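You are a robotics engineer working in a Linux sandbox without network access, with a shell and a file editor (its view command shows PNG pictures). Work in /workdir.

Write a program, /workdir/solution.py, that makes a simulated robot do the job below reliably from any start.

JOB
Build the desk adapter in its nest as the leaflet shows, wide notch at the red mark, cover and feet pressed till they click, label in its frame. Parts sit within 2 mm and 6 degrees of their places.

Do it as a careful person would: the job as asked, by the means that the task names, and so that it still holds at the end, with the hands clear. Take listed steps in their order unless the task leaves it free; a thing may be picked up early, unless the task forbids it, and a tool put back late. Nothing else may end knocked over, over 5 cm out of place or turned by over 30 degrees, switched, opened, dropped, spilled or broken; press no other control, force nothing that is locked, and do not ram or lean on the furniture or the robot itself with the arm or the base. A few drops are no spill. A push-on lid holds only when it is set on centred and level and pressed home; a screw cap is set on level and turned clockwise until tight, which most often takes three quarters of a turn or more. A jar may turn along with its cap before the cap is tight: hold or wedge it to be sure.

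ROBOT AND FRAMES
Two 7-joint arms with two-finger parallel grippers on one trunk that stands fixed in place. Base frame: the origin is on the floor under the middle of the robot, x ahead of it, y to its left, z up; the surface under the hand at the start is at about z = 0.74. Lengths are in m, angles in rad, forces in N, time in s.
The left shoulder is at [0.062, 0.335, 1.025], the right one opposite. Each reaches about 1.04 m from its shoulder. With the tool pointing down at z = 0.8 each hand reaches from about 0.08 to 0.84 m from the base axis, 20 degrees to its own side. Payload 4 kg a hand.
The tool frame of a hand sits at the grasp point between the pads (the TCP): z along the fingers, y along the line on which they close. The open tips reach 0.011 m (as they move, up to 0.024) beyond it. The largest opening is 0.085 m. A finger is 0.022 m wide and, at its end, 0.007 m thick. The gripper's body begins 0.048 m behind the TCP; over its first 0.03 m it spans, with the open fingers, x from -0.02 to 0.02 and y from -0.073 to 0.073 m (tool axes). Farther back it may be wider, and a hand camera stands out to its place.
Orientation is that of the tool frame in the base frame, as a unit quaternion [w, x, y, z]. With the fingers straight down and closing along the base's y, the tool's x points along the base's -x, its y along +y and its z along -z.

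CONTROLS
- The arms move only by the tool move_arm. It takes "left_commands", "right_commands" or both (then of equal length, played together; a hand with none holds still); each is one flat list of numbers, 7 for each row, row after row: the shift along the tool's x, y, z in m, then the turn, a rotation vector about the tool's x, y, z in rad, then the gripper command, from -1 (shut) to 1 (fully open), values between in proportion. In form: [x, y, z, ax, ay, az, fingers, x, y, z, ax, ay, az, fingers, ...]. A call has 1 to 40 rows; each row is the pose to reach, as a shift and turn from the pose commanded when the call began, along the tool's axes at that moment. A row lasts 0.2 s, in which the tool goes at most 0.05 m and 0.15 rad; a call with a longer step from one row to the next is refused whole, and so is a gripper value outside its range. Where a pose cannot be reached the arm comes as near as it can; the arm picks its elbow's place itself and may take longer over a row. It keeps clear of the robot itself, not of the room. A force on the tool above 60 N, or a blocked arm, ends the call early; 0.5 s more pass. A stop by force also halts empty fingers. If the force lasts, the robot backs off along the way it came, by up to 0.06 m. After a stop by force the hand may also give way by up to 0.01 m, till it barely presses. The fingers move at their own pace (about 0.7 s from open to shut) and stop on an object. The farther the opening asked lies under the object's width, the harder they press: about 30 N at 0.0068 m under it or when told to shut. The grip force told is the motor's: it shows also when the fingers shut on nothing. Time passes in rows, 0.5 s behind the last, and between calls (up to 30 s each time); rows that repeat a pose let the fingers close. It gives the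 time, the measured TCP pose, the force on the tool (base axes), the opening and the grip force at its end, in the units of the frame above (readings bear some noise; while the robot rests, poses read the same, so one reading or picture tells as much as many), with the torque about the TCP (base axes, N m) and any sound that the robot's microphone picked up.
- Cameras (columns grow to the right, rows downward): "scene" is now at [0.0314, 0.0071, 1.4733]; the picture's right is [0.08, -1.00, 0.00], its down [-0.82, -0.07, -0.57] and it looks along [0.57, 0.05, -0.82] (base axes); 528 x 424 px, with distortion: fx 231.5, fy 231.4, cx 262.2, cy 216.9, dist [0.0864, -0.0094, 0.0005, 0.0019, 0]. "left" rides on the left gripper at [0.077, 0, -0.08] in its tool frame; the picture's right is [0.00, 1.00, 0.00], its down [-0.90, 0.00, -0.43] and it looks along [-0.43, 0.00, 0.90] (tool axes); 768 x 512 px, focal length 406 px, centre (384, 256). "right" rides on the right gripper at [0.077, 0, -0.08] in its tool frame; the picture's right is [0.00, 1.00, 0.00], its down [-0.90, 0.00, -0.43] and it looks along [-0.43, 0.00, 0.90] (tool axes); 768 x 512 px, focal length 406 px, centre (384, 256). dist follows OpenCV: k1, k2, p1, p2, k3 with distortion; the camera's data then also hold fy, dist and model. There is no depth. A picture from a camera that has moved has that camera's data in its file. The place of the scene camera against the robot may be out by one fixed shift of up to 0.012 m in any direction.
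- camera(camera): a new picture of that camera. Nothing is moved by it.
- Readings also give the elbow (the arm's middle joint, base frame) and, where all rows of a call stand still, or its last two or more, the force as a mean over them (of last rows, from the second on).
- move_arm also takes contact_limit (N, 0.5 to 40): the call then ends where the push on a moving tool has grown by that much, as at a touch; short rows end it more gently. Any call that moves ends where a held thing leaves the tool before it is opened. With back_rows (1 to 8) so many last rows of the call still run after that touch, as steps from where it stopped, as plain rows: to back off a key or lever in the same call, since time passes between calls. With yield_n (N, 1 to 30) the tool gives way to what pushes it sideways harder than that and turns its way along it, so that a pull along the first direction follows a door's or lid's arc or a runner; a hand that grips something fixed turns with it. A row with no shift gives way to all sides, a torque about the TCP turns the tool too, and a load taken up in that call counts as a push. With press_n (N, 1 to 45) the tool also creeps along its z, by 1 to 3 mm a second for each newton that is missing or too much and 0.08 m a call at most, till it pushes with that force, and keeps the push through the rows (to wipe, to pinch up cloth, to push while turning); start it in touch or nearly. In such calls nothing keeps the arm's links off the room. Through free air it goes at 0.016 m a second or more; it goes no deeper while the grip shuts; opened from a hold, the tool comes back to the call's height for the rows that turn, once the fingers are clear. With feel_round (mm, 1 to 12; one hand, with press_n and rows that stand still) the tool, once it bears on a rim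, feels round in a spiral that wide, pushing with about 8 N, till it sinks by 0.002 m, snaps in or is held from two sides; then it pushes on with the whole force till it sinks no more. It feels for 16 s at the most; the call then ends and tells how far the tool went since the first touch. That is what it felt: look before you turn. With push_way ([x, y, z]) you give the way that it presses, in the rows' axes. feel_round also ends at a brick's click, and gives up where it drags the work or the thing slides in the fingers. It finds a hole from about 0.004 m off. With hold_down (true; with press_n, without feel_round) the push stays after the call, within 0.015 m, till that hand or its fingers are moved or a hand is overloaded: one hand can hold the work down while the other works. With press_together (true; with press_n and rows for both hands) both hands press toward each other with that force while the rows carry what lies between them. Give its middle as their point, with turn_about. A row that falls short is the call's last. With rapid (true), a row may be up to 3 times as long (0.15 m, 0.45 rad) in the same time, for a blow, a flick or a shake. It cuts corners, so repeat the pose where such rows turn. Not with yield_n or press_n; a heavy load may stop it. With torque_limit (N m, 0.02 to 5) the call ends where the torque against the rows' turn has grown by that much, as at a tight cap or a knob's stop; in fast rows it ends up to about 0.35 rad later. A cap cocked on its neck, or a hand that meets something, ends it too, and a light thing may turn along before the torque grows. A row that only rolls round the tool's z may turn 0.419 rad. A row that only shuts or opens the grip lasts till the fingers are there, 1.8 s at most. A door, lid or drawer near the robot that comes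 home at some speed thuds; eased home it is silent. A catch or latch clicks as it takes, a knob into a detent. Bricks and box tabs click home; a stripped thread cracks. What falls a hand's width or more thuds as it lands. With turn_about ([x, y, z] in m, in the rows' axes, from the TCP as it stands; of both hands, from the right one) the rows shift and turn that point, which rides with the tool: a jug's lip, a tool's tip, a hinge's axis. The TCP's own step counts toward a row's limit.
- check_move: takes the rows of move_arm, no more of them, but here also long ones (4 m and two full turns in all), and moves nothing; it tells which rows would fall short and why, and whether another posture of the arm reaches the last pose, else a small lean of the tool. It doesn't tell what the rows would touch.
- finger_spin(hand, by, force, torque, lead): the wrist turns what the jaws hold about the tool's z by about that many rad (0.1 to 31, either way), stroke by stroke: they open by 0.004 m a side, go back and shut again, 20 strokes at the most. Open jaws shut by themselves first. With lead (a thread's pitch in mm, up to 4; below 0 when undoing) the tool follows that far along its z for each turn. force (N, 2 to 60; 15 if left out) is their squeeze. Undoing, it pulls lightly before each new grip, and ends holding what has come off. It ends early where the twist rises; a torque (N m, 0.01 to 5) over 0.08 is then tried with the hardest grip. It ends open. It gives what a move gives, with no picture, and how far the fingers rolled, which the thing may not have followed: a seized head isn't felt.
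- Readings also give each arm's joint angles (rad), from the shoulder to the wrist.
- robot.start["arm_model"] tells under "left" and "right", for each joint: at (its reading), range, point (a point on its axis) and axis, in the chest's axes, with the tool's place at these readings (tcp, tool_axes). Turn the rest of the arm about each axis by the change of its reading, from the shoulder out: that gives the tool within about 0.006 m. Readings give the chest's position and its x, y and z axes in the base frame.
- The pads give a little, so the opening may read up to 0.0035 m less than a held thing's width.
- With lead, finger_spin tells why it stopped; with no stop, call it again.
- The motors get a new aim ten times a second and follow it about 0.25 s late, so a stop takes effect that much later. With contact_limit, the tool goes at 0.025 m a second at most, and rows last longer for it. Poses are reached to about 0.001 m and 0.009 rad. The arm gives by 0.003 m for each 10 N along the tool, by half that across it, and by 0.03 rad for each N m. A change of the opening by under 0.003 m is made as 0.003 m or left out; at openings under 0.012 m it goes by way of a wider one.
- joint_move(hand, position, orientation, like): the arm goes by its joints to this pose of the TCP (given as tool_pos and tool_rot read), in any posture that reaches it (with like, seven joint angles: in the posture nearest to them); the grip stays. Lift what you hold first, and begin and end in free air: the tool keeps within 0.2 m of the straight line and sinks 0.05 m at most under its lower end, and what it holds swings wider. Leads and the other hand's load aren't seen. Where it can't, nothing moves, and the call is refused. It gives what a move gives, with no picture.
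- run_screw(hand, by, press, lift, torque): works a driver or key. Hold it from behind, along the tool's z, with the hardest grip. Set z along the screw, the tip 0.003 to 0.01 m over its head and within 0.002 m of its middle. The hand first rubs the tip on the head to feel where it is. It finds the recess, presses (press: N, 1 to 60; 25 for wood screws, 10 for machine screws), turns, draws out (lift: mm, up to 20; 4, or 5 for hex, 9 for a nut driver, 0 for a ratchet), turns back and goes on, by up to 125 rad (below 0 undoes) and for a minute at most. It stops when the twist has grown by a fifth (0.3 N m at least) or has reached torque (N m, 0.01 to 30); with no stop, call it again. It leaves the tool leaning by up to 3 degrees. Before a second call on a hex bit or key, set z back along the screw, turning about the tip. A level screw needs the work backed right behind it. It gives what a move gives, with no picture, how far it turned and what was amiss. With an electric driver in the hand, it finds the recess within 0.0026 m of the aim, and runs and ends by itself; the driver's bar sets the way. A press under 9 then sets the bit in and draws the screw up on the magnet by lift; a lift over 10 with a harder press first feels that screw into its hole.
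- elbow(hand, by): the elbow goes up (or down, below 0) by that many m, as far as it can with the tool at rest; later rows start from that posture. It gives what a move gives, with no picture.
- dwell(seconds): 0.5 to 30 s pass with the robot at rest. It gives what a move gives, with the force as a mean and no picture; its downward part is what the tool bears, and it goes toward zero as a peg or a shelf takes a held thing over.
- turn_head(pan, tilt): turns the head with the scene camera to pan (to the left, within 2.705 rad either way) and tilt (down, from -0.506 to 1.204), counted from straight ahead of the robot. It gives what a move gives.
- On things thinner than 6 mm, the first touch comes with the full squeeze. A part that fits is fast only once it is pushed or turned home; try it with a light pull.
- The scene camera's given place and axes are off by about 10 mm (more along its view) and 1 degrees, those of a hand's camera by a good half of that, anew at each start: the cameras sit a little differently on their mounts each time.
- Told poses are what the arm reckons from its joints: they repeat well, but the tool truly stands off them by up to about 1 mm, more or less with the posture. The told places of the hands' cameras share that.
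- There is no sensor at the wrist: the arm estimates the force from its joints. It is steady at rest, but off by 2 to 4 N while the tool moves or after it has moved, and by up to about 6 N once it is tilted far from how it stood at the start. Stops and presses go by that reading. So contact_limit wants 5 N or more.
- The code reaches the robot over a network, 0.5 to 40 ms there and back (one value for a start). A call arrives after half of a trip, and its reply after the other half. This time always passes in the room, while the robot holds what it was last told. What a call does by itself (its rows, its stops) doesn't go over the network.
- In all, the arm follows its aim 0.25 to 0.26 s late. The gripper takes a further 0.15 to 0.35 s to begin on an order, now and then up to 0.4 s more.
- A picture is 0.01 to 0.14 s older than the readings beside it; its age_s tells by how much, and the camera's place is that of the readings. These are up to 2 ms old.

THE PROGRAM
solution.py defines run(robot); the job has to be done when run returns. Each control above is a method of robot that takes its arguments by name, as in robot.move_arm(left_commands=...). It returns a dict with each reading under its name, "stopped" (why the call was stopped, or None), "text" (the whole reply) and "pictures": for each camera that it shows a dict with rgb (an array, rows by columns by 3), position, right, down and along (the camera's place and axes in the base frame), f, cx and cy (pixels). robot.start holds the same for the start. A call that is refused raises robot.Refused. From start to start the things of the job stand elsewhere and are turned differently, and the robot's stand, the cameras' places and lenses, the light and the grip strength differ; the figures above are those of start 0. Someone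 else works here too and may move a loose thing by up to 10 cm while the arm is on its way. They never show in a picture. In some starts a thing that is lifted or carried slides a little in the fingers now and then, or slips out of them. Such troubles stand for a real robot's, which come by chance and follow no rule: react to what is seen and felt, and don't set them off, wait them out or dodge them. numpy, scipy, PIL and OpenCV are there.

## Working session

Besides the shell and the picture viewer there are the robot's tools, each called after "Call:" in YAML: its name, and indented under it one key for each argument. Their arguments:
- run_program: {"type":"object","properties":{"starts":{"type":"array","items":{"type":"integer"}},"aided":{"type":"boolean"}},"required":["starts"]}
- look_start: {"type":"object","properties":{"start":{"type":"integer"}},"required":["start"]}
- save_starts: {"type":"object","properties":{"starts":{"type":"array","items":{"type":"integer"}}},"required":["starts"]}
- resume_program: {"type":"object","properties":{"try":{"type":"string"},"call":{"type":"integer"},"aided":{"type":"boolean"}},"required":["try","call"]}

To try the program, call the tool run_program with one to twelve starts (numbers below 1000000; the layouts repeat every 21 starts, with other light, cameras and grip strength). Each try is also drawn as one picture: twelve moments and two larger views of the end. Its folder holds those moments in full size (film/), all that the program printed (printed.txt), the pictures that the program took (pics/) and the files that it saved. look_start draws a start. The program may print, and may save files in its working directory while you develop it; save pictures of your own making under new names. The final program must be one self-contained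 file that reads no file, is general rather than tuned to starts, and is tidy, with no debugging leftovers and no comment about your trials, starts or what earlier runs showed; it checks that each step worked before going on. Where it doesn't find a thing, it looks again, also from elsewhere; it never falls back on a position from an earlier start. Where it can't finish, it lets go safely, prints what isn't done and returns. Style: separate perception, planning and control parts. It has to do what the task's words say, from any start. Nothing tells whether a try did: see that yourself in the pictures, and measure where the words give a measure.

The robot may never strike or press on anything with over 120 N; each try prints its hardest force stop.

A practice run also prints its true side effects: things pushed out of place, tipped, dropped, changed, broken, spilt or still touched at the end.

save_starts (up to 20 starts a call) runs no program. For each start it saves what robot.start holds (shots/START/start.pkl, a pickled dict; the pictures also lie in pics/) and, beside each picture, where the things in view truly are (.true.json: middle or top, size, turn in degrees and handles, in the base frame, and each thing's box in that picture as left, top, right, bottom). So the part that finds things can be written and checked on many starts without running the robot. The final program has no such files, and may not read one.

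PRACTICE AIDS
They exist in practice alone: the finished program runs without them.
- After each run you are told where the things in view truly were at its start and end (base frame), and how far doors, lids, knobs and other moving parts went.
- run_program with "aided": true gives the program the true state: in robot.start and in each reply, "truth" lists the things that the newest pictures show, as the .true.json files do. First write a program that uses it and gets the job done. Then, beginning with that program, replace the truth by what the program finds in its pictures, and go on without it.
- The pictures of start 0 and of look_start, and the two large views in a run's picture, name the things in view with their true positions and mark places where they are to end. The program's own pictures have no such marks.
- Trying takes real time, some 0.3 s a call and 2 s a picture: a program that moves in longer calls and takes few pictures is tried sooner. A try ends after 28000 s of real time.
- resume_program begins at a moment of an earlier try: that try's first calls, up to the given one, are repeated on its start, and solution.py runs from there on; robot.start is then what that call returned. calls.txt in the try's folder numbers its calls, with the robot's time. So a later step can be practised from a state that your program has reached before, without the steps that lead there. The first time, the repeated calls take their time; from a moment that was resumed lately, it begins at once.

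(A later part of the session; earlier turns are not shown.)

```bash
cd /workdir/dev; cat src/20_vision.py src/23_close.py
```

```text
# ====================================================================================== Perception


class Picture:
    """One picture of a hand camera, with the poses of tool and camera in the base frame."""

    def __init__(self, data, tool, mount, width):
        self.rgb, self.tool, self.pose = data['rgb'], tool, tool @ mount
        self.f, self.centre = data['f'], np.array([data['cx'], data['cy']]) - 0.5
        self.size = np.array(self.rgb.shape[1::-1])
        self.smooth = cv2.GaussianBlur(self.rgb.astype(np.float32), (0, 0), 0.7)
        self.fingers = finger_shape(round(width, 4))
        self.grains, self.likenesses = {}, {}

    @property
    def eye(self):
        return self.pose[:3, 3]

    def project(self, points):
        right, down, along = self.pose[:3, :3].T @ points.reshape(-1, 3).T - (self.eye @ self.pose[:3, :3])[:, None]
        scale = self.f / np.maximum(along, 1e-3)
        return np.stack([right * scale + self.centre[0], down * scale + self.centre[1]], -1).reshape(*points.shape[:-1], 2)

    def inside(self, uv, margin=4):
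        return ((uv > margin) & (uv < self.size - 1 - margin)).all(-1)

    def in_sight(self, points, others=()):
        """Which points are in the picture, and hidden by none of the `others`: (shape, pose, margin)."""
        free = self.inside(self.project(points))
        for shape, T, margin in others:
            back = inv(T)
            free[free] = ~shape.hides(carry(back, points[free]), carry(back, self.eye), margin)
        return free

    @cached_property
    def colours(self):
        """Lightness, redness and blueness of each pixel, balanced on the green mat."""
        some = self.smooth[::5, ::5].reshape(-1, 3)
        green = some[(some[:, 1] > 1.2 * some[:, 0]) & (some[:, 1] > 0.98 * some[:, 2]) & (some[:, 1] > 40)]
        mat = np.median(green, 0) if len(green) > 100 else np.array([83, 126, 110])
        r, g, b = cv2.split(np.log((self.smooth + 10) / (mat + 10)).astype(np.float32))
        return g, r - g - 0.375, b - g - 0.14

    @cached_property
    def open_view(self):
        """A mask of where the hand's own fingers leave the view free."""
        free = np.full(self.rgb.shape[:2], 255, np.uint8)
        for low, high in self.fingers.boxes:
            corners = np.array(list(itertools.product(*zip(low - 0.7 * MM, high + 0.7 * MM))))
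            cv2.fillConvexPoly(free, cv2.convexHull(self.project(carry(self.tool, corners)).astype(np.int32)), 0)
        return free

    def likeness(self, tint):
        """A mask of how well each pixel has this tint."""
        if tint not in self.likenesses:
            self.likenesses[tint] = np.uint8(tint_match(self.colours, TINTS[tint]) * self.open_view)
        return self.likenesses[tint]

    def look_up(self, image, points):
        """The image's values at a table of points in the room; those of a mask run from 0 to 1."""
        values = cv2.remap(image, self.project(points).astype(np.float32), None, cv2.INTER_LINEAR)
        return values / np.float32(255) if image.dtype == np.uint8 else values

    def edges(self, shape, T, others=()):
        """Indices, points, pixels and image normals of the shape's edges in sight."""
        local, free = shape.seen_from(carry(inv(T), self.eye))
        index = np.flatnonzero(free)
        if shape is not self.fingers:
            others = [(self.fingers, self.tool, 0.6 * MM), *others]
        index = index[self.in_sight(carry(T, local[index]), others)]
        points = carry(T, local[index])
        uv = self.project(points)
        along = self.project(points + shape.tangent[index] @ T[:3, :3].T * 1e-4) - uv
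        clear = norm(along, axis=1) > 0.03
        return index[clear], points[clear], uv[clear], unit(along[clear])[:, ::-1] * [1, -1]

    def grain(self, blur):
        """Edge directions as doubled angles, weighted by trust and spread by `blur` pixels."""
        if blur not in self.grains:
            gx, gy = (cv2.Sobel(self.smooth, cv2.CV_32F, a, 1 - a) / 8 for a in (1, 0))
            xx, yy, xy = (gx * gx).sum(2), (gy * gy).sum(2), (gx * gy).sum(2)
            strength = np.sqrt(xx + yy)
            ridge = np.clip(strength / (cv2.dilate(strength, np.ones((3, 3), np.uint8)) + 1e-6) * 3 - 2, 0, 1)
            directions = np.dstack([xx - yy, 2 * xy]) * (trust(strength) * ridge / (xx + yy + 1e-6))[..., None]
            self.grains[blur] = cv2.GaussianBlur(directions.astype(np.float32), (0, 0), blur) * (1.5 * blur)
        return self.grains[blur]

    def agreement(self, shape, T, shifts, blur, others=(), most=160):
        """How well the shape's edges meet the picture's, for each of these shifts from T."""
        _, points, _, normal = self.edges(shape, T, others)
        if len(points) < 8:
            return np.zeros(len(shifts))
        pick = np.linspace(0, len(points) - 1, min(most, len(points))).astype(int)
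        nx, ny = normal[pick].T
        batches = (self.look_up(self.grain(blur), points[pick] + shifts[k:k + 500, None]) for k in range(0, len(shifts), 500))
        return np.concatenate([np.minimum(found[..., 0] * (nx * nx - ny * ny) + found[..., 1] * (2 * nx * ny), 0.8).mean(1)
                               for found in batches])

    def find_edges(self, uv, normal, reach):
        """The four clearest colour steps across each edge point: their offsets and strengths."""
        if not len(uv):
            return np.zeros((0, 4)), np.zeros((0, 4))
        steps = np.arange(-np.ceil(reach) - 1, np.ceil(reach) + 1.25, 0.5)
        line, along = uv[:, None] + steps[:, None] * normal[:, None], (normal[:, ::-1] * [1, -1])[:, None]
        colour = sum(cv2.remap(self.smooth, (line + k * along).astype(np.float32), None, cv2.INTER_CUBIC,
                               borderMode=cv2.BORDER_REPLICATE) for k in (-1.3, 0, 1.3)) / 3
        contrast = norm(colour[:, 2:] - colour[:, :-2], axis=2)
        left, mid, right = contrast[:, :-2], contrast[:, 1:-1], contrast[:, 2:]
        offset = steps[2:-2] + 0.25 * (left - right) / np.minimum(left - 2 * mid + right, -1e-6)
        peaks = mid * ((mid >= left) & (mid > right))
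        best = np.argsort(-peaks, axis=1)[:, :4]
        strength = np.take_along_axis(peaks, best, 1)
        return np.take_along_axis(offset, best, 1) * (strength > 0), strength

    def tint_shares(self, shape, T, others=()):
        """For each of the shape's colour spots in sight, how well the picture has its tint.

        Sheen makes a tint lighter and paler, which counts less; glare counts half.
        """
        points = carry(T, shape.spots)
        free = shape.shown_spots(T, self.eye) & self.in_sight(points, [(self.fingers, self.tool, MM), *others])
        if not free.any():
            return np.zeros(0)
        light, red, _ = colours = [self.look_up(channel, points[None, free])[0] for channel in self.colours]
        ranges = np.moveaxis([TINTS[tint] for tint in shape.tints[free]], 0, -1)
        pale = tint_match(colours, [ranges[0] + 0.35, *ranges[1:] * 0.65]) * (shape.tints[free] != 'black')
        return np.maximum.reduce([tint_match(colours, ranges), 0.7 * pale, 0.5 * ((light > 0.3) & (red > -0.1))])

    def bare_share(self, shape, T, others=()):
        """How much of the bench just round the shape shows the mat or its yellow line."""
        corners = carry(T, shape.corners)
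        margin = 2 * MM + 4 * norm(T[:3, 3] - self.eye) / self.f
        (x, y), size, angle = cv2.minAreaRect(np.float32(corners[:, :2]))
        ring = carry(flat(x, y, corners[:, 2].min(), angle * DEG), RIM * [*np.array(size) / 2 + margin, 0])
        ring = ring[self.in_sight(ring, [(shape, T, margin / 2), (self.fingers, self.tool, MM), *others])][None]
        if ring.shape[1] < 3:
            return 0.5
        return np.maximum(*(self.look_up(self.likeness(tint), ring) for tint in ('mat', 'yellow'))).mean()


RIM = np.array([(x, y, 0) for x, y in grid((1, 1 / 3), (1, 1 / 3)) if max(abs(x), abs(y)) > 0.9])


def tint_match(colours, ranges):
    """From 0 to 1, how well lightness, redness and blueness lie in their ranges."""
    outside = [np.maximum(low - value, value - high) / fade for value, (low, high), fade in zip(colours, ranges, (0.2, 0.07, 0.06))]
    return np.clip(1 - np.maximum.reduce(outside), 0, 1)


def trust(strength):
    """Weight of an edge: none in the grain, full from a clear step on."""
    return np.clip((strength - 2.0) / 14.0, 0, 1)


def settle(A, offsets, strength, reach, stiffness, pull, finest=0.8):
    """The linear step that lays the edge points on colour steps, drawing the net ever tighter."""
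    step, merit = np.zeros(A.shape[1]), trust(strength)
    for width in np.geomspace(max(reach * 0.7, finest), max(reach * 0.2, finest), 10):
        share = merit * np.exp(-0.5 * ((offsets - (A @ step)[:, None]) / width) ** 2)
        total = share.sum(1)
        aim = (share * offsets).sum(1) / (total + 1e-9)
        weight = np.minimum(total, 1) / (0.8 * width) ** 2
        H = A.T @ (A * weight[:, None]) + stiffness
        step = np.linalg.solve(H, A.T @ (weight * aim) + pull)
    return step, H, share.max(1)


class Fit:
    """A shape's pose as the pictures show it; `match` is the share of its edges that were found.

    `slack` tells how far it may stray from `expected` in shifts and turns about the axes of `pivot`.
    """

    def __init__(self, shape, T, pictures, slack, reaches=(5, 2), others=(), pivot=None, expected=None):
        stiffness = np.diag(1.0 / np.asarray(slack, float) ** 2)
        pivot = frame(T[:3, 3]) if pivot is None else pivot
        expected = T if expected is None else expected
        self.T, self.match, self.spread = T, 0.0, np.asarray(slack, float)
        self.shares, self.tags = np.zeros(0), np.zeros(0)
        for reach in reaches:
            rows = [self.measure(shape, picture, reach, others, pivot) for picture in pictures]
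            A, offsets, strength, index = (np.concatenate(part) for part in zip(*rows))
            if len(A) < 8:
                self.match = 0.0
                return
            pull = -stiffness @ step_between(pivot, self.T @ inv(expected) @ pivot)
            step, H, self.shares = settle(A, offsets, strength, reach, stiffness, pull)
            self.T = stepped(pivot, step) @ inv(pivot) @ self.T
            self.match, self.spread, self.tags = self.shares.mean(), np.sqrt(np.diag(np.linalg.inv(H))), shape.tag[index]

    def measure(self, shape, picture, reach, others, pivot):
        index, points, uv, normal = picture.edges(shape, self.T, others)
        q = (points - picture.eye) @ picture.pose[:3, :3]
        push = np.c_[normal, -(normal * q[:, :2]).sum(1) / q[:, 2]] * (picture.f / q[:, 2:])
        push = push @ picture.pose[:3, :3].T @ pivot[:3, :3]
        return np.c_[push, np.cross(carry(inv(pivot), points), push)], *picture.find_edges(uv, normal, reach), index


def camera_mount(picture):
    """Where the camera truly sits on the tool, from where it sees the fingers; None if it can't tell."""
    shifts = grid(*[(0.021, 0.0015)] * 3) @ picture.tool[:3, :3].T
    start = frame(shifts[picture.agreement(picture.fingers, picture.tool, shifts, 3.0, most=100).argmax()])
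    fit = Fit(picture.fingers, start @ picture.tool, [picture], [0.008] * 3 + [0.012] * 3, (10, 5, 3, 2))
    return inv(fit.T) @ picture.pose if fit.match > 0.6 else None
FREELY = (2 * MM, 2 * MM, 2 * MM, 0.05, 0.05, 0.05)
IN_PLACE = (MM, MM, 0.005 * MM, 1e-4, 1e-4, 0.015)


def levelled(T):
    return flat(*T[:3, 3], yaw_of(T))


def sight_nest(bench, picture, earlier=()):
    """Fits the nest anew and carries along all that is built, so that the arm's own errors drop out."""
    nest = bench.the(NEST)
    fit = by_edges(picture, NEST.shape, levelled(nest.T), 3 * MM, 0, (MM, MM, MM, 0.002, 0.002, 0.005), bench.screens(nest))
    if fit.match < 0.5:
        return False
    change = fit.T @ inv(nest.T)
    bench.shift(nest, fit.T)
    for other in earlier:
        other.pose, other.tool = change @ other.pose, change @ other.tool
    return True


def sight_work(bench, picture, earlier=()):
    """Fits anew the nest and the parts in it that take others, since each has some play in its place."""
    sight_nest(bench, picture, earlier)
    bases = [thing for thing in map(bench.the, (SHELL, BOARD, COVER)) if thing and thing.built]
    for base in bases[2:] or bases:
        others = [(shape, T, 1.5 * MM) for shape, T, _ in bench.screens(base)]
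        fit = Fit(base.kind.shape, base.T, [picture], IN_PLACE, (5, 3, 2), others, expected=bench.place_for(STEP_OF[base.kind]))
        if fit.match > 0.55 and len(fit.shares) > 120:
            bench.shift(base, fit.T)


class Load:
    """A thing between the fingers: its pose in the tool frame, and where its edges lie in the picture.

    One picture tells little along its line of sight, so the pose stands until those edges have moved.
    """

    def __init__(self, thing, width, pose):
        self.thing, self.width, self.pose, self.marks = thing, width, pose, None

    def first_sight(self, picture, others):
        self.take(self.fit(picture, others, picture.tool @ self.pose, 1.5 * MM, 0.3 * MM, 0.004), picture, others)

    def fit(self, picture, others, T, across, along, swivel):
        """A fit that lets the thing slide and swivel along the pads."""
        kind, expected = self.thing.kind, picture.tool @ self.pose
        pivot = frame(carry(expected, EZ * kind.hold[0]), picture.tool[:3, :3])
        return Fit(kind.shape, T, [picture], (across, 0.2 * MM, along, 0.002, swivel, 0.002), (6, 3, 2), others, pivot, expected)

    def take(self, fit, picture, others):
        self.pose, self.thing.T = inv(picture.tool) @ fit.T, fit.T
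        _, _, uv, normal = picture.edges(self.thing.kind.shape, fit.T, others)
        offsets, strength = picture.find_edges(uv, normal, 1.5)
        clear = (abs(normal[:, 1]) > 0.7) & (trust(strength[:, 0]) > 0.3)
        self.marks = (uv + offsets[:, :1] * normal)[clear], normal[clear]

    def marks_kept(self, picture):
        offsets, strength = picture.find_edges(*self.marks, 2)
        return ((trust(strength) > 0.1) & (abs(offsets) < 0.9)).any(1).mean() if len(offsets) else 0.0

    def sight(self, picture, others):
        """Follows the thing if it has slid."""
        if self.marks is None or self.marks_kept(picture) > 0.45:
            return
        kind, axes, before = self.thing.kind, picture.tool[:3, :3], picture.tool @ self.pose
        pivot = frame(carry(before, EZ * kind.hold[0]), axes)
        shifts = grid((0.012, 0.001), (0, 1), (0.014, 0.002))
        fits = [self.fit(picture, others, before, 0.2 * MM, MM, 0.008)]
        for angle in grid((0.6, 0.1))[:, 0]:
            guess = pivot @ frame(R=turn(EY * angle)) @ inv(pivot) @ before
            scores = picture.agreement(kind.shape, guess, shifts @ axes.T, 2.0, others) - norm(shifts * [20, 0, 6], axis=1)
            fits.append(self.fit(picture, others, frame(axes @ shifts[scores.argmax()]) @ guess, 0.7 * MM, 4 * MM, 0.06))
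        best = max(fits, key=lambda fit: fit.match - gap_between(before, fit.T) @ np.array([6, 0.5]) + 0.05 * (fit is fits[0]))
        if best.match > 0.45:
            self.take(best, picture, others)


def fit_freely(thing, pictures, others):
    return Fit(thing.kind.shape, thing.T, pictures, [5 * MM] * 3 + [0.2] * 3, (12, 8, 5, 3, 2), others, frame(thing.middle))


def fit_leaning(thing, pictures, others):
    """The thing near its pose, as it may lie or lean on others. It takes pictures from two sides."""
    shifts, tries = grid(*[(0.012, 0.003)] * 3), []
    for slant in grid((0.6, 0.2), (0.6, 0.2), (0.2, 0.2)):
        T = frame(thing.middle, turn(slant)) @ frame(-thing.middle) @ thing.T
        scores = sum(picture.agreement(thing.kind.shape, T, shifts, 3.5, others) for picture in pictures)
        tries.append((scores.max(), frame(shifts[scores.argmax()]) @ T))
    starts = [thing.T, *(T for _, T in sorted(tries, key=lambda pair: -pair[0])[:6])]
    return max((fit_freely(Thing(thing.kind, T), pictures, others) for T in starts), key=lambda fit: fit.match)


def examine(bench, thing, pictures):
    """From near by: the thing's exact place, which way up it is, and which way round."""
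    kind, others, picture = thing.kind, bench.screens(thing), pictures[-1]

    def weighed(options):
        options = sorted(options, key=lambda option: -option.score)[:8]
        for option in options:
            option.score = np.mean([option.score, *(judge(p, kind, option.T, 3 * MM, 0, others).score for p in pictures[:-1])])
            option.score += 0.04 * (thing.laid is not None and twist_between(kind, thing.laid, option.T) < 0.5)
        return options

    options = readings(picture, kind, thing.T, 5 * MM, others)
    if kind.stand and not thing.fallen:
        ray = thing.T[:3, 3] - picture.eye
        options = [option for height in (0, kind.stand) for option in
                   readings(picture, kind, frame(ray * (bench.level + height - thing.T[2, 3]) / ray[2]) @ thing.T, 12 * MM, others)]
    elif bench.carries(thing) and (kind.alike == 0 or thing.fallen or best_of(options)[0].score < SURE_SCORE):
        for tumble in ((0, 0), *kind.tumbles):
            T = flat(*thing.middle[:2], 0, yaw_of(thing.T)) @ resting(kind, bench.level, tumble)
            options += readings(picture, kind, T, 7 * MM, others)
    best = best_of(weighed(options))[0]
    if kind.widths and len(pictures) > 1 and (best.score < SURE_SCORE or thing.fallen and not bench.carries(best)):
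        leaning = best_of(weighed(readings(picture, kind, fit_leaning(best, pictures, others).T, 2 * MM, others)))[0]
        if leaning.score > best.score + 0.04 * bench.carries(best):
            return leaning
    return best


def sight_label(picture, T, span, others, least=1.2):
    """The label near T, where it can have slid and turned only in its own plane; None if the picture doesn't show it."""
    shifts, fits = grid((span, 0.7 * MM), (span, 0.7 * MM), (0, 1)) @ T[:3, :3].T, []
    for yaw in grid((0.5, 0.05))[:, 0]:
        guess = T @ flat(0, 0, 0, yaw)
        guess = frame(shifts[picture.agreement(LABEL.shape, guess, shifts, 2.0, others).argmax()]) @ guess
        fit = Fit(LABEL.shape, guess, [picture], (3 * MM, 3 * MM, 0.02 * MM, 0.002, 0.002, 0.1), (4, 2), others, guess)
        shares = picture.tint_shares(LABEL.shape, fit.T, others)
        fits.append((fit.match + (shares.mean() if len(shares) > 5 else 0), fit.T))
    score, T = max(fits, key=lambda pair: pair[0])
    return T if score > least else None


def sight_leaning(picture, T, edge, others):
    """The label near T as it rests on one edge, which lies near the frame `edge`; None if the picture doesn't show it."""
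    fits = [Fit(LABEL.shape, frame(edge[:3, :3] @ shift) @ T, [picture], (3 * MM, 3 * MM, 0.01 * MM, 0.001, 0.1, 0.1),
                (5, 3, 2), others, edge) for shift in grid((2 * MM, 2 * MM), (2 * MM, 2 * MM), (0, 1))]
    best = max(fits, key=lambda fit: fit.match)
    return best.T if best.match > 0.6 else None


def notch_evidence(picture, T):
    """Over 0 if the nearer end of the cover at T has the notch that it should have, under 0 if it has the other."""
    end, xs = np.sign(carry(inv(T), picture.eye)[1]), np.arange(-14, 14.1, 0.25)
    wall = np.stack(np.broadcast_arrays(xs, 62 * end, np.linspace(1, 3.3, 5)[:, None]), -1) * MM
    colours = picture.look_up(picture.smooth, carry(T, wall)).mean(0)
    steps = norm(colours[4:] - colours[:-4], axis=1)
    wide, narrow = (sum(steps[abs(xs[2:-2] - k * half) < 0.9].max() for k in (1, -1)) for half in NOTCHES)
    return end * np.log((wide + 4) / (narrow + 4))


def proud(shape, T, place):
    """How far the highest corner of a thing stands over where it belongs."""
    return (carry(T, shape.corners) - carry(place, shape.corners))[:, 2].max()


def sits_right(kind, T, place):
    """Whether a part at T is as near to its place as the job asks."""
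    off = carry(T, kind.shape.bounds.mean(0)) - carry(place, kind.shape.bounds.mean(0))
    return norm(off[:2]) < 1.8 * MM and proud(kind.shape, T, place) < 2.5 * MM and twist_between(kind, T, place) < 5 * DEG


def inspect(bench, thing, step, pictures):
    """Whether the pictures show the part sitting in its place, and the fit that they bear out best."""
    shape, others = thing.kind.shape, bench.screens(thing)
    place = bench.place_for(step, near=thing.T)
    seated = Fit(shape, place, pictures, (MM, MM, 0.1 * MM + step.snap / 4, 0.001, 0.001, 0.03), (6, 3, 2), others)
    free = max((Fit(shape, T, pictures, FREELY, (8, 5, 3, 2), others) for T in (seated.T, thing.T)), key=lambda fit: fit.match)
    best = free if free.match > seated.match + 0.12 / len(pictures) else seated
    shares = np.concatenate([picture.tint_shares(shape, best.T, others) for picture in pictures])
    shown = len(shares) > 3 and best.match > 0.5 and best.match + shares.mean() > 1.1
    return shown and sits_right(thing.kind, best.T, bench.place_for(step, near=best.T)), best


def search_near(bench, kind, point, pictures):
    """A thing that fell near this point and may lie on others, in any pose; None if the pictures don't show it."""
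    others = bench.screens()

    def weighed(fit):
        shares = [picture.tint_shares(kind.shape, fit.T, others) for picture in pictures]
        return Thing(kind, fit.T, (fit.match + min(s.mean() if len(s) else 0 for s in shares)) / 2, fallen=True)

    def ranked(things):
        return sorted((thing for thing in things if not bench.is_double(thing)), key=lambda thing: -thing.score)

    things = ranked(weighed(fit_freely(rough, pictures, others))
                    for picture in pictures for level in bench.level + np.arange(0, 0.06, 0.01)
                    for rough in find(picture, kind, level, ((0, 0), *kind.tumbles), 1, on_mat=False)
                    if norm((rough.middle - point)[:2]) < 0.1)
    if things and things[0].score < SURE_SCORE:
        things = ranked(things + [weighed(fit_leaning(thing, pictures, others)) for thing in things[:3]])
    return things[0] if things and things[0].score > LEAST_SCORE + 0.05 else None
```

```bash
cd /workdir/dev; cat src/80_job.py src/12_kinds.py src/62_label.py
```

```text
# ============================================================================================= Job

SURVEYS = (((0.72, 0.30), (0.48, 0.28), (0.60, 0.06), (0.72, -0.18), (0.48, -0.14)),
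           ((0.80, 0.42), (0.60, 0.40), (0.40, 0.10), (0.78, 0.10), (0.60, -0.32), (0.40, -0.28)))
ALL_ROUND = np.arange(12) * 30 * DEG


class GaveUp(Exception):
    pass


class Job:
    def __init__(self, robot):
        self.bench = Bench()
        self.hands = Hands(robot, self.bench)
        self.surveys, self.to_do = 0, [*STEPS, LABEL_STEP]

    def survey(self):
        """Looks the whole bench over, from other places than the last time."""
        pictures = {arm: [] if self.surveys else [arm.first_picture] for arm in self.hands.arms.values()}
        for x, y in SURVEYS[self.surveys % 2]:
            arm = self.hands.arms['left' if y > 0.05 else 'right']
            self.hands.go(arm, arm.linkage.within(frame((x - 0.036, y, self.bench.level + 0.27), hand_axes(0, 25 * DEG))), WIDEST)
            pictures[arm].append(arm.picture())
        if not self.surveys:
            for arm, own in pictures.items():
                arm.calibrate(own)
        self.bench.map_out(sum(pictures.values(), []), upset=[step.kind for step in STEPS if self.surveys])
        self.surveys += 1

    def look_from(self, point, slant, distance=0.17, headings=ALL_ROUND, earlier=(), thing=None):
        """A picture of the point, from another side than the earlier ones; None if no hand gets there."""
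        for tilt, farther in ((slant, 0), (slant / 2, 0.03), (slant + 0.2, 0.08)):
            eyes = [point + (distance + farther) * (turn(EZ * heading) @ turn(EY * tilt) @ EZ) for heading in headings]
            eyes = [eye for eye in eyes if all(unit((eye - point)[:2]) @ unit((p.eye - point)[:2]) < 0.4 for p in earlier)]
            picture = eyes and self.hands.look(point, self.bench.clearest(eyes, thing) if thing else eyes)
            if picture:
                return picture
        return None

    def look_about(self, kind, point):
        """Looks for a thing that was moved from this point, or has fallen near it."""
        bench, pictures = self.bench, []
        point, wanted = np.r_[point[:2], bench.level], bench.missing(kind)
        while len(pictures) < 2 and (picture := self.look_from(point, 20 * DEG, 0.26, earlier=pictures)):
            pictures.append(picture)
            bench.forget_moved([picture])
            bench.seek(pictures, upset=[kind])
            if bench.missing(kind) < wanted:
                return
        if kind.widths and len(pictures) == 2:
            bench.things += filter(None, [search_near(bench, kind, point, pictures)])

    def orient_cover(self, cover):
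        """Finds the cover's wide notch by looking at its ends."""
        evidence = 0.0
        for end, aside in ((1, 0), (-1, 0), (1, 0.5), (-1, 0.5)):
            headings = yaw_of(cover.T) + end * np.pi / 2 + aside + grid((0.3, 0.3))[:, 0]
            picture = self.look_from(carry(cover.T, EY * end * 0.055), 42 * DEG, headings=headings)
            if picture:
                evidence += notch_evidence(picture, judge(picture, COVER, cover.T, 4 * MM, 0).T)
            if end < 0 and abs(evidence) > 0.8:
                break
        cover.T, cover.margin = cover.T @ flat(0, 0, 0, np.pi * (evidence < 0)), abs(evidence)

    def look_close(self, thing, leniency):
        """Makes sure of a thing from near by. Returns whether it is there."""
        pictures, slant = [], (40 if thing.kind is FOOT or thing.fallen else 18) * DEG
        while len(pictures) < 3 and (picture := self.look_from(thing.middle, slant, earlier=pictures, thing=thing)):
            pictures.append(picture)
            seen = examine(self.bench, thing, pictures)
            thing.T, thing.score, thing.margin = seen.T, seen.score, seen.margin
            sure = seen.score > SURE_SCORE and (seen.margin > 0.05 or thing.kind is COVER)
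            if len(pictures) > thing.fallen and (sure or seen.score < LEAST_SCORE - 0.15):
                break
        there = thing.score > SURE_SCORE - 0.05 - leniency and not self.bench.is_double(thing)
        if not there:
            self.bench.things.remove(thing)
            self.bench.mistaken.append(thing)
            self.look_about(thing.kind, thing.middle)
        elif thing.kind is COVER:
            self.orient_cover(thing)
        return there

    def locate(self, kind):
        """A loose thing of this kind, just seen from near by; first any that lies on the work.

        The longer nothing better turns up, the poorer a likeness will do.
        """
        bench = self.bench
        for attempt in range(7):
            if not bench.loose(kind):
                self.survey()
            if not bench.loose(kind):
                bench.mistaken.clear()
                self.look_about(kind, bench.the(NEST).middle)
            thing = max(bench.loose(kind), key=lambda thing: (not bench.carries(thing), thing.score), default=None)
            if thing and self.look_close(thing, 0.025 * attempt):
                return thing
        raise GaveUp(f'the {kind.name} was not found')

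    def check(self, arm, thing, step):
        """Looks whether the part sits in its place; if in doubt, from other sides too."""
        pictures, good = [], False
        arm.grip(WIDEST)
        picture = arm.picture()
        while picture:
            sight_work(self.bench, picture, pictures)
            pictures.append(picture)
            good, fit = inspect(self.bench, thing, step, pictures)
            thing.T, thing.score = fit.T, fit.match
            picture = not good and len(pictures) < 3 and self.look_from(thing.middle, 30 * DEG, earlier=pictures, thing=thing)
        return good

    def is_home(self, thing, step):
        return sits_right(thing.kind, raised(thing.T, -step.snap), self.bench.place_for(step, thing.T))

    def confirm(self, thing, step, clicked):
        """Whether a part that was let go sits in its place. One that still has to click is pressed first."""
        good = self.check(self.hands.last, thing, step)
        for harder in (10, 15):
            if step.press and not clicked and self.is_home(thing, step):
                clicked = self.hands.press(carry(thing.T, EZ * thing.kind.shape.bounds[1, 2]), step.press + harder)
                good = self.check(self.hands.last, thing, step)
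        if step.press:
            return clicked or good and proud(thing.kind.shape, thing.T, self.bench.place_for(step, thing.T)) < MM
        return good

    def carry_out(self, move, step):
        """Makes one move toward a step. Returns whether the step is done."""
        hands, arm, thing = self.hands, self.hands.arms[move.side], move.thing
        if isinstance(move, Rake):
            hands.rake(move)
            self.find_again(thing)
        elif not hands.pick_up(move):
            thing.fallen, thing.missed = True, (*thing.missed, move.take)
            if thing not in self.bench.things:
                self.look_about(thing.kind, thing.middle)
            elif thing.score < SURE_SCORE:
                self.survey()
        elif not move.final:
            hands.lay_down(arm, move.goal)
            thing.laid, thing.missed = thing.T if tilt_of(move.goal) > 0.3 else None, ()
            thing.fallen |= thing.laid is not None
            if move.rough:
                self.find_again(thing)
        elif hands.set_in(arm, step, move.goal):
            thing.fallen = True
            return self.confirm(thing, step, arm.clicked)
        else:
            hands.put_aside(arm)
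        return False

    def find_again(self, thing):
        self.bench.things.remove(thing)
        self.look_about(thing.kind, thing.middle)

    def advance(self, thing, step):
        """Does the next thing that brings this part to its place. Returns whether it is there."""
        if self.is_home(thing, step) and self.confirm(thing, step, False):
            return True
        move = self.hands.planner.next_move(thing, step)
        try:
            return bool(move) and self.carry_out(move, step)
        except Slipped as slip:
            self.hands.rise(slip.arm)
            self.find_again(slip.thing)
            return False

    def do(self, step):
        for attempt in range(24):
            if attempt % 8 == 7:
                self.survey()
            thing = self.locate(step.kind)
            if self.advance(thing, step):
                thing.built = True
                return
        raise GaveUp(f'the {step.kind.name} could not be set in')

    def take_label(self):
        """Draws the label off the feeder. Returns the two hands at work with it."""
        bench = self.bench
        for _ in range(4):
            label = Thing(LABEL, self.locate(FEEDER).T @ LABEL_ON_FEEDER)
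            bench.things.append(label)
            pinch = self.hands.planner.pinch(label, bench.place_for(LABEL_STEP))
            if pinch:
                work = Labelling(self.hands, label, pinch)
                if work.take():
                    return work
                work.withdraw()
            bench.things.remove(label)
            self.survey()
        raise GaveUp('the label could not be taken off the feeder')

    def stick_label(self):
        work = self.take_label()
        try:
            laid = work.lay()
        finally:
            work.withdraw()
        if not laid:
            raise GaveUp('the label was lost on its way')
        for y in mm(18, 0, -18):
            self.hands.press(carry(work.label.T, y * EY + MM * EZ), 15)
        if not self.check(self.hands.last, work.label, LABEL_STEP):
            raise GaveUp('the label does not lie true in its frame')

    def build(self):
        self.survey()
        if not self.bench.is_complete():
            self.survey()
        while self.bench.missing(NEST):
            if self.surveys == 4:
                raise GaveUp('the nest was not found')
            self.survey()
        for step in STEPS:
            self.do(step)
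            self.to_do.remove(step)
        self.stick_label()
        self.to_do.remove(LABEL_STEP)


def run(robot):
    job = Job(robot)
    try:
        job.build()
    except (GaveUp, Slipped, robot.Refused) as reason:
        print(f'Stopped: {reason}. Not done: {", ".join(step.kind.name for step in job.to_do)}.')
    job.hands.stand_clear()
@dataclass(eq=False)
class Kind:
    """A kind of thing: how it looks, how it may lie and how it is held. Lengths are in m."""
    name: str
    shape: Shape
    tint: str
    face: tuple  # half sizes and height of the face that shows the tint from above
    widths: tuple = ()  # across the jaws when they close along its x and along its y; 0 where they can't
    hold: tuple = ()  # height at which it is held, and the lowest that the fingers may go when it is set in
    alike: int = 1  # in how many turns about its own z it is the same; 0 if it is round
    count: int = 1
    stand: float = 0.0  # height over the bench at which it is offered
    tumbles: tuple = ()  # other ways in which it can lie, as turns about its own x and y in degrees


def mm(*values):
    return tuple(value * MM for value in values)


ON_ANY_SIDE = ((90, 0), (-90, 0), (0, 90), (0, -90), (180, 0))
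NEST = Kind('nest', nest_shape(), 'beige', mm(58, 86, 12))
FEEDER = Kind('label feeder', feeder_shape(), 'slate', mm(60, 55, 75))
SHELL = Kind('lower shell', shell_shape(), 'dark', mm(29, 62, 12), mm(58, 0), mm(11, 3))
CHANNEL = Kind('shield channel', channel_shape(), 'amber', mm(24, 38, 4), mm(51, 0), mm(21, 16), alike=2)
BOARD = Kind('circuit board', board_shape(), 'yellow', mm(17, 15, 21), mm(34.2, 30.8), mm(13, 7))
BLOCK = Kind('output block', plug_shape('orange', 8, 5.6, -1), 'orange', mm(8, 6.7, 24), mm(16, 16.3), mm(20, 15.8),
             tumbles=ON_ANY_SIDE)
INLET = Kind('inlet', plug_shape('grey', 11.92, 9.74, 1, (-4.36, 4.36)), 'grey', mm(12, 6.7, 24), mm(24, 16.3),
             mm(20, 15.8), tumbles=ON_ANY_SIDE)
PAD = Kind('thermal pad', pad_shape(), 'blue', mm(12, 12, 3), mm(0, 24), mm(1.5, -3.5), alike=4, stand=0.018)
CAN = Kind('shield can', box_shape('copper', 19.35, 17.35, 24), 'copper', mm(19.5, 17.5, 24), mm(39, 35), mm(17, 10), alike=2,
           tumbles=((90, 0), (0, 90)))
COVER = Kind('cover', cover_shape(), 'dark', mm(29, 62, 20), mm(58, 0), mm(12, 4))
FOOT = Kind('rubber foot', foot_shape(), 'grey', mm(6, 6, 12), mm(13, 0), mm(8, 3.7), alike=0, count=4,
            tumbles=((180, 0), (90, 0), (41.6, 0)))
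LABEL = Kind('label', label_shape(), 'white', mm(17, 28, 0.9), alike=2)


@dataclass(eq=False)
class Step:
    """One step of the leaflet: a part, the thing that takes it, and its place on that thing."""
    kind: Kind
    base: Kind
    place: tuple
    entry: float  # height over its place from which it may touch something
    jaws: int = 0  # its own axis along which the jaws must close to find room
    snap: float = 0.0  # height over its place at which it rests until it is pressed
    press: float = 0.0  # force that makes it click
    wall: tuple = (0, 0, 0)  # a small shift toward the wall along which it is slid down
    guided: bool = True  # whether it goes down only where it belongs
    spare: float = 2.2 * MM  # how far over where it rests it may be let go


STEPS = [Step(SHELL, NEST, mm(0, 0, 12), 10 * MM),
         Step(CHANNEL, SHELL, mm(0, 0, 3), 15 * MM),
         Step(BOARD, SHELL, mm(0, 0, 7), 20.5 * MM, jaws=1),
         Step(BLOCK, SHELL, mm(0, -51.85, 3), 15 * MM, wall=mm(0, -0.9, 0)),
         Step(INLET, SHELL, mm(0, 51.85, 3), 15 * MM, wall=mm(0, 0.9, 0)),
         Step(PAD, BOARD, mm(0, 0, 21), 3 * MM, jaws=1, guided=False, spare=4.5 * MM),
         Step(CAN, BOARD, mm(0, 0, 1.6), 22.5 * MM, jaws=1),
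         Step(COVER, SHELL, mm(0, 0, 18), 15 * MM, snap=1.5 * MM, press=30),
         *(Step(FOOT, COVER, mm(19.14 * sx, 49.33 * sy, 17), 3 * MM, snap=1.5 * MM, press=25) for sx, sy in QUADRANTS)]
LABEL_STEP = Step(LABEL, COVER, mm(0, 0, 20), 0)
STEP_OF = {step.kind: step for step in (*STEPS, LABEL_STEP)}
LABEL_ON_FEEDER = frame(mm(0, -59, 75))

# Ranges of lightness, redness and blueness, as logarithms against the green mat's, with grey at zero.
TINTS = {
    'mat': ((-1.2, 0.5), (-0.55, -0.17), (-0.3, -0.03)),
    'black': ((-3.0, -0.6), (-0.3, 0.5), (-0.35, 0.2)),
    'dark': ((-3.0, -0.15), (-0.15, 0.08), (-0.03, 0.22)),
    'slate': ((-0.8, 0.1), (-0.1, 0.02), (0.02, 0.14)),
    'grey': ((-0.25, 0.65), (-0.07, 0.05), (-0.04, 0.08)),
    'white': ((0.2, 1.2), (-0.12, 0.1), (-0.12, 0.08)),
    'beige': ((0.05, 0.9), (-0.03, 0.12), (-0.2, -0.06)),
    'red': ((-1.2, 0.7), (0.17, 1.6), (-0.2, 0.2)),
    'brown': ((-1.5, 0.2), (0.1, 0.8), (-0.5, 0.0)),
    'pink': ((-0.5, 0.4), (0.22, 0.38), (0.0, 0.14)),
    'blue': ((-0.2, 0.7), (-0.6, -0.25), (0.1, 0.4)),
    'yellow': ((0.15, 1.0), (-0.08, 0.12), (-1.6, -0.45)),
    'amber': ((-0.7, 0.5), (0.2, 0.45), (-1.7, -0.6)),
    'orange': ((-0.8, 0.5), (0.48, 0.85), (-1.4, -0.4)),
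    'copper': ((-1.1, 0.8), (0.17, 0.53), (-0.62, -0.24)),
}
class Labelling:
    """Both hands at the label. One carries it by an edge. The other watches, and pins it down, since its glue
    holds on to the lower finger. Once it lies flat it sticks, so it has to be right before it is let go."""

    def __init__(self, hands, label, pinch):
        self.hands, self.bench, self.label, self.pinch = hands, hands.bench, label, pinch
        self.arm, self.watcher = hands.arms[pinch.side], hands.arms[pinch.watcher]

    @property
    def screens(self):
        return [(finger_shape(round(self.arm.width, 4)), self.arm.pose, 2.5 * MM)]

    def sight(self):
        """Sees the label through the watcher's camera. Returns the picture, or None if it doesn't show the label."""
        picture = self.watcher.picture()
        T = sight_label(picture, self.label.T, 8 * MM, self.screens)
        if T is None:
            return None
        self.label.T = T
        if self.arm.load:
            self.arm.load.pose = inv(self.arm.pose) @ T
        return picture

    def watch(self, T):
        self.watcher.opening = 0.0
        return self.hands.travel(self.watcher, self.pinch.watching(T))

    def take(self):
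        """Pinches the label where it overhangs the feeder, and draws it off. Returns whether it came."""
        arm, pinch, label = self.arm, self.pinch, self.label
        ready = backed(label.T @ pinch.grip, 0.04)
        self.hands.park(self.watcher)
        self.hands.park(arm)
        arm.opening = pinch.opening
        if not (arm.unfold(arm.linkage.within(raised(ready, 0.15))) and self.watch(label.T) and self.sight()):
            return False
        arm.follow([raised(ready, 0.04)], speed=0.12)
        if not (arm.probe([ready], 7, 0.025) and self.sight() and arm.probe([stepped(label.T @ pinch.grip, arm.lag)], 7, 0.025)):
            arm.follow([frame(EZ * (arm.aim - ready)[2, 3]) @ ready], speed=0.05)
            return False
        arm.grip(0.0)
        arm.load = Load(label, 0.0, inv(pinch.grip))
        arm.follow([label.T @ frame(mm(0, -40, 12)) @ inv(label.T) @ arm.aim], speed=0.03)
        if not self.sight():
            arm.load = None
            arm.grip(pinch.opening)
        return arm.load is not None

    def bring(self):
        place = self.bench.place_for(LABEL_STEP)
        over = raised(self.pinch.slanted(place) @ inv(self.arm.load.pose), 0.02)
        self.hands.rise(self.watcher, 0.06, 0.2)
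        self.arm.follow([raised(self.arm.aim, 0.025), raised(over, 0.045), over], speed=0.12)

    def set_down(self, lead):
        """Steers the label by sight till its far edge touches, `lead` off its place. Returns whether it was seen."""
        arm, bench, lags = self.arm, self.bench, []
        self.watch(bench.place_for(LABEL_STEP))
        for height in (7 * MM, 4 * MM, None):
            picture = self.sight()
            if picture is None:
                return False
            sight_work(bench, picture)
            lags.append(arm.lag)
            goal = self.pinch.slanted(stepped(bench.place_for(LABEL_STEP), lead))
            aim = stepped(goal @ inv(arm.load.pose), np.mean(lags[-2:], 0))
            if height:
                arm.follow([raised(aim, height)], speed=0.03)
        arm.probe([raised(aim, -1.5 * MM)], 5, 0.005)
        return True

    def pin(self, force):
        """Holds the far edge down near the free end. Returns how far off the label would lie if flat, or None."""
        watcher, pinch, place = self.watcher, self.pinch, self.bench.place_for(LABEL_STEP)
        T = fingertip_on(carry(place, np.array(mm(-13.5 * pinch.edge, 14, 1.5))), pinch.watcher_axes(place))
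        watcher.follow([raised(T, 0.025), raised(T, 7 * MM)], speed=0.06)
        watcher.probe([raised(stepped(T, watcher.lag), -5 * MM)], 5, 0.01)
        watcher.push(force, hold_down=True)
        picture = watcher.picture()
        sight_work(self.bench, picture)
        place = self.bench.place_for(LABEL_STEP)
        seen = sight_leaning(picture, pinch.slanted(place), place @ pinch.far, self.screens)
        if seen is None:
            return None
        edge = inv(place) @ seen @ pinch.far
        return step_between(frame(), flat(*edge[:2, 3], 0, yaw_of(edge)) @ inv(pinch.far))

    def peel(self):
        """Opens the jaws, so that the pinned end sinks flat, and slowly draws the finger from under the other end.

        Returns whether the label stayed. If it came along, it is gripped again.
        """
        arm, load, self.arm.load = self.arm, self.arm.load, None
        arm.opening = 12 * MM
        arm.send([raised(arm.aim, 4.5 * MM)] * 4)
        arm.follow([frame(-0.015 * unit(arm.aim[:3, 2] * [1, 1, 0])) @ arm.aim], speed=0.01)
        seen = sight_label(self.watcher.picture(), raised(arm.pose @ load.pose, -6 * MM), 4 * MM, self.screens, 1.55)
        if seen is not None:
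            arm.grip(0.0)
            arm.load, self.label.T = load, raised(seen, 6 * MM)
            return False
        arm.follow([backed(arm.aim, 0.025)], speed=0.05)
        self.hands.rise(self.watcher, 0.015, 0.03)
        self.label.T = self.bench.place_for(LABEL_STEP)
        return True

    def lay(self):
        """Pins the label in its frame, anew if it isn't true there, and lets it go. Returns whether it lies there."""
        lead, force = np.zeros(6), 10
        self.bring()
        for attempt in range(12):
            if not self.set_down(lead):
                return False
            off = self.pin(force)
            miss = 1.7 if off is None else norm([*off[:2] / (0.85 * MM), off[5] / (2.2 * DEG)])
            if miss > 1 + 0.1 * attempt:
                lead = lead if off is None else lead - 0.4 * off
            elif self.peel():
                return True
            else:
                force += 4
            self.hands.rise(self.watcher, 0.025, 0.05)
            self.hands.rise(self.arm, 5 * MM, 0.03)
        return False

    def withdraw(self):
        """Takes both hands away, and turns the level one down again."""
        self.hands.rise(self.watcher)
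        self.hands.park(self.watcher)
        self.hands.rise(self.arm, self.bench.level + 0.23 - self.arm.aim[2, 3], 0.15)
        self.arm.unfold(self.hands.planner.rest_pose(self.arm.side))
```

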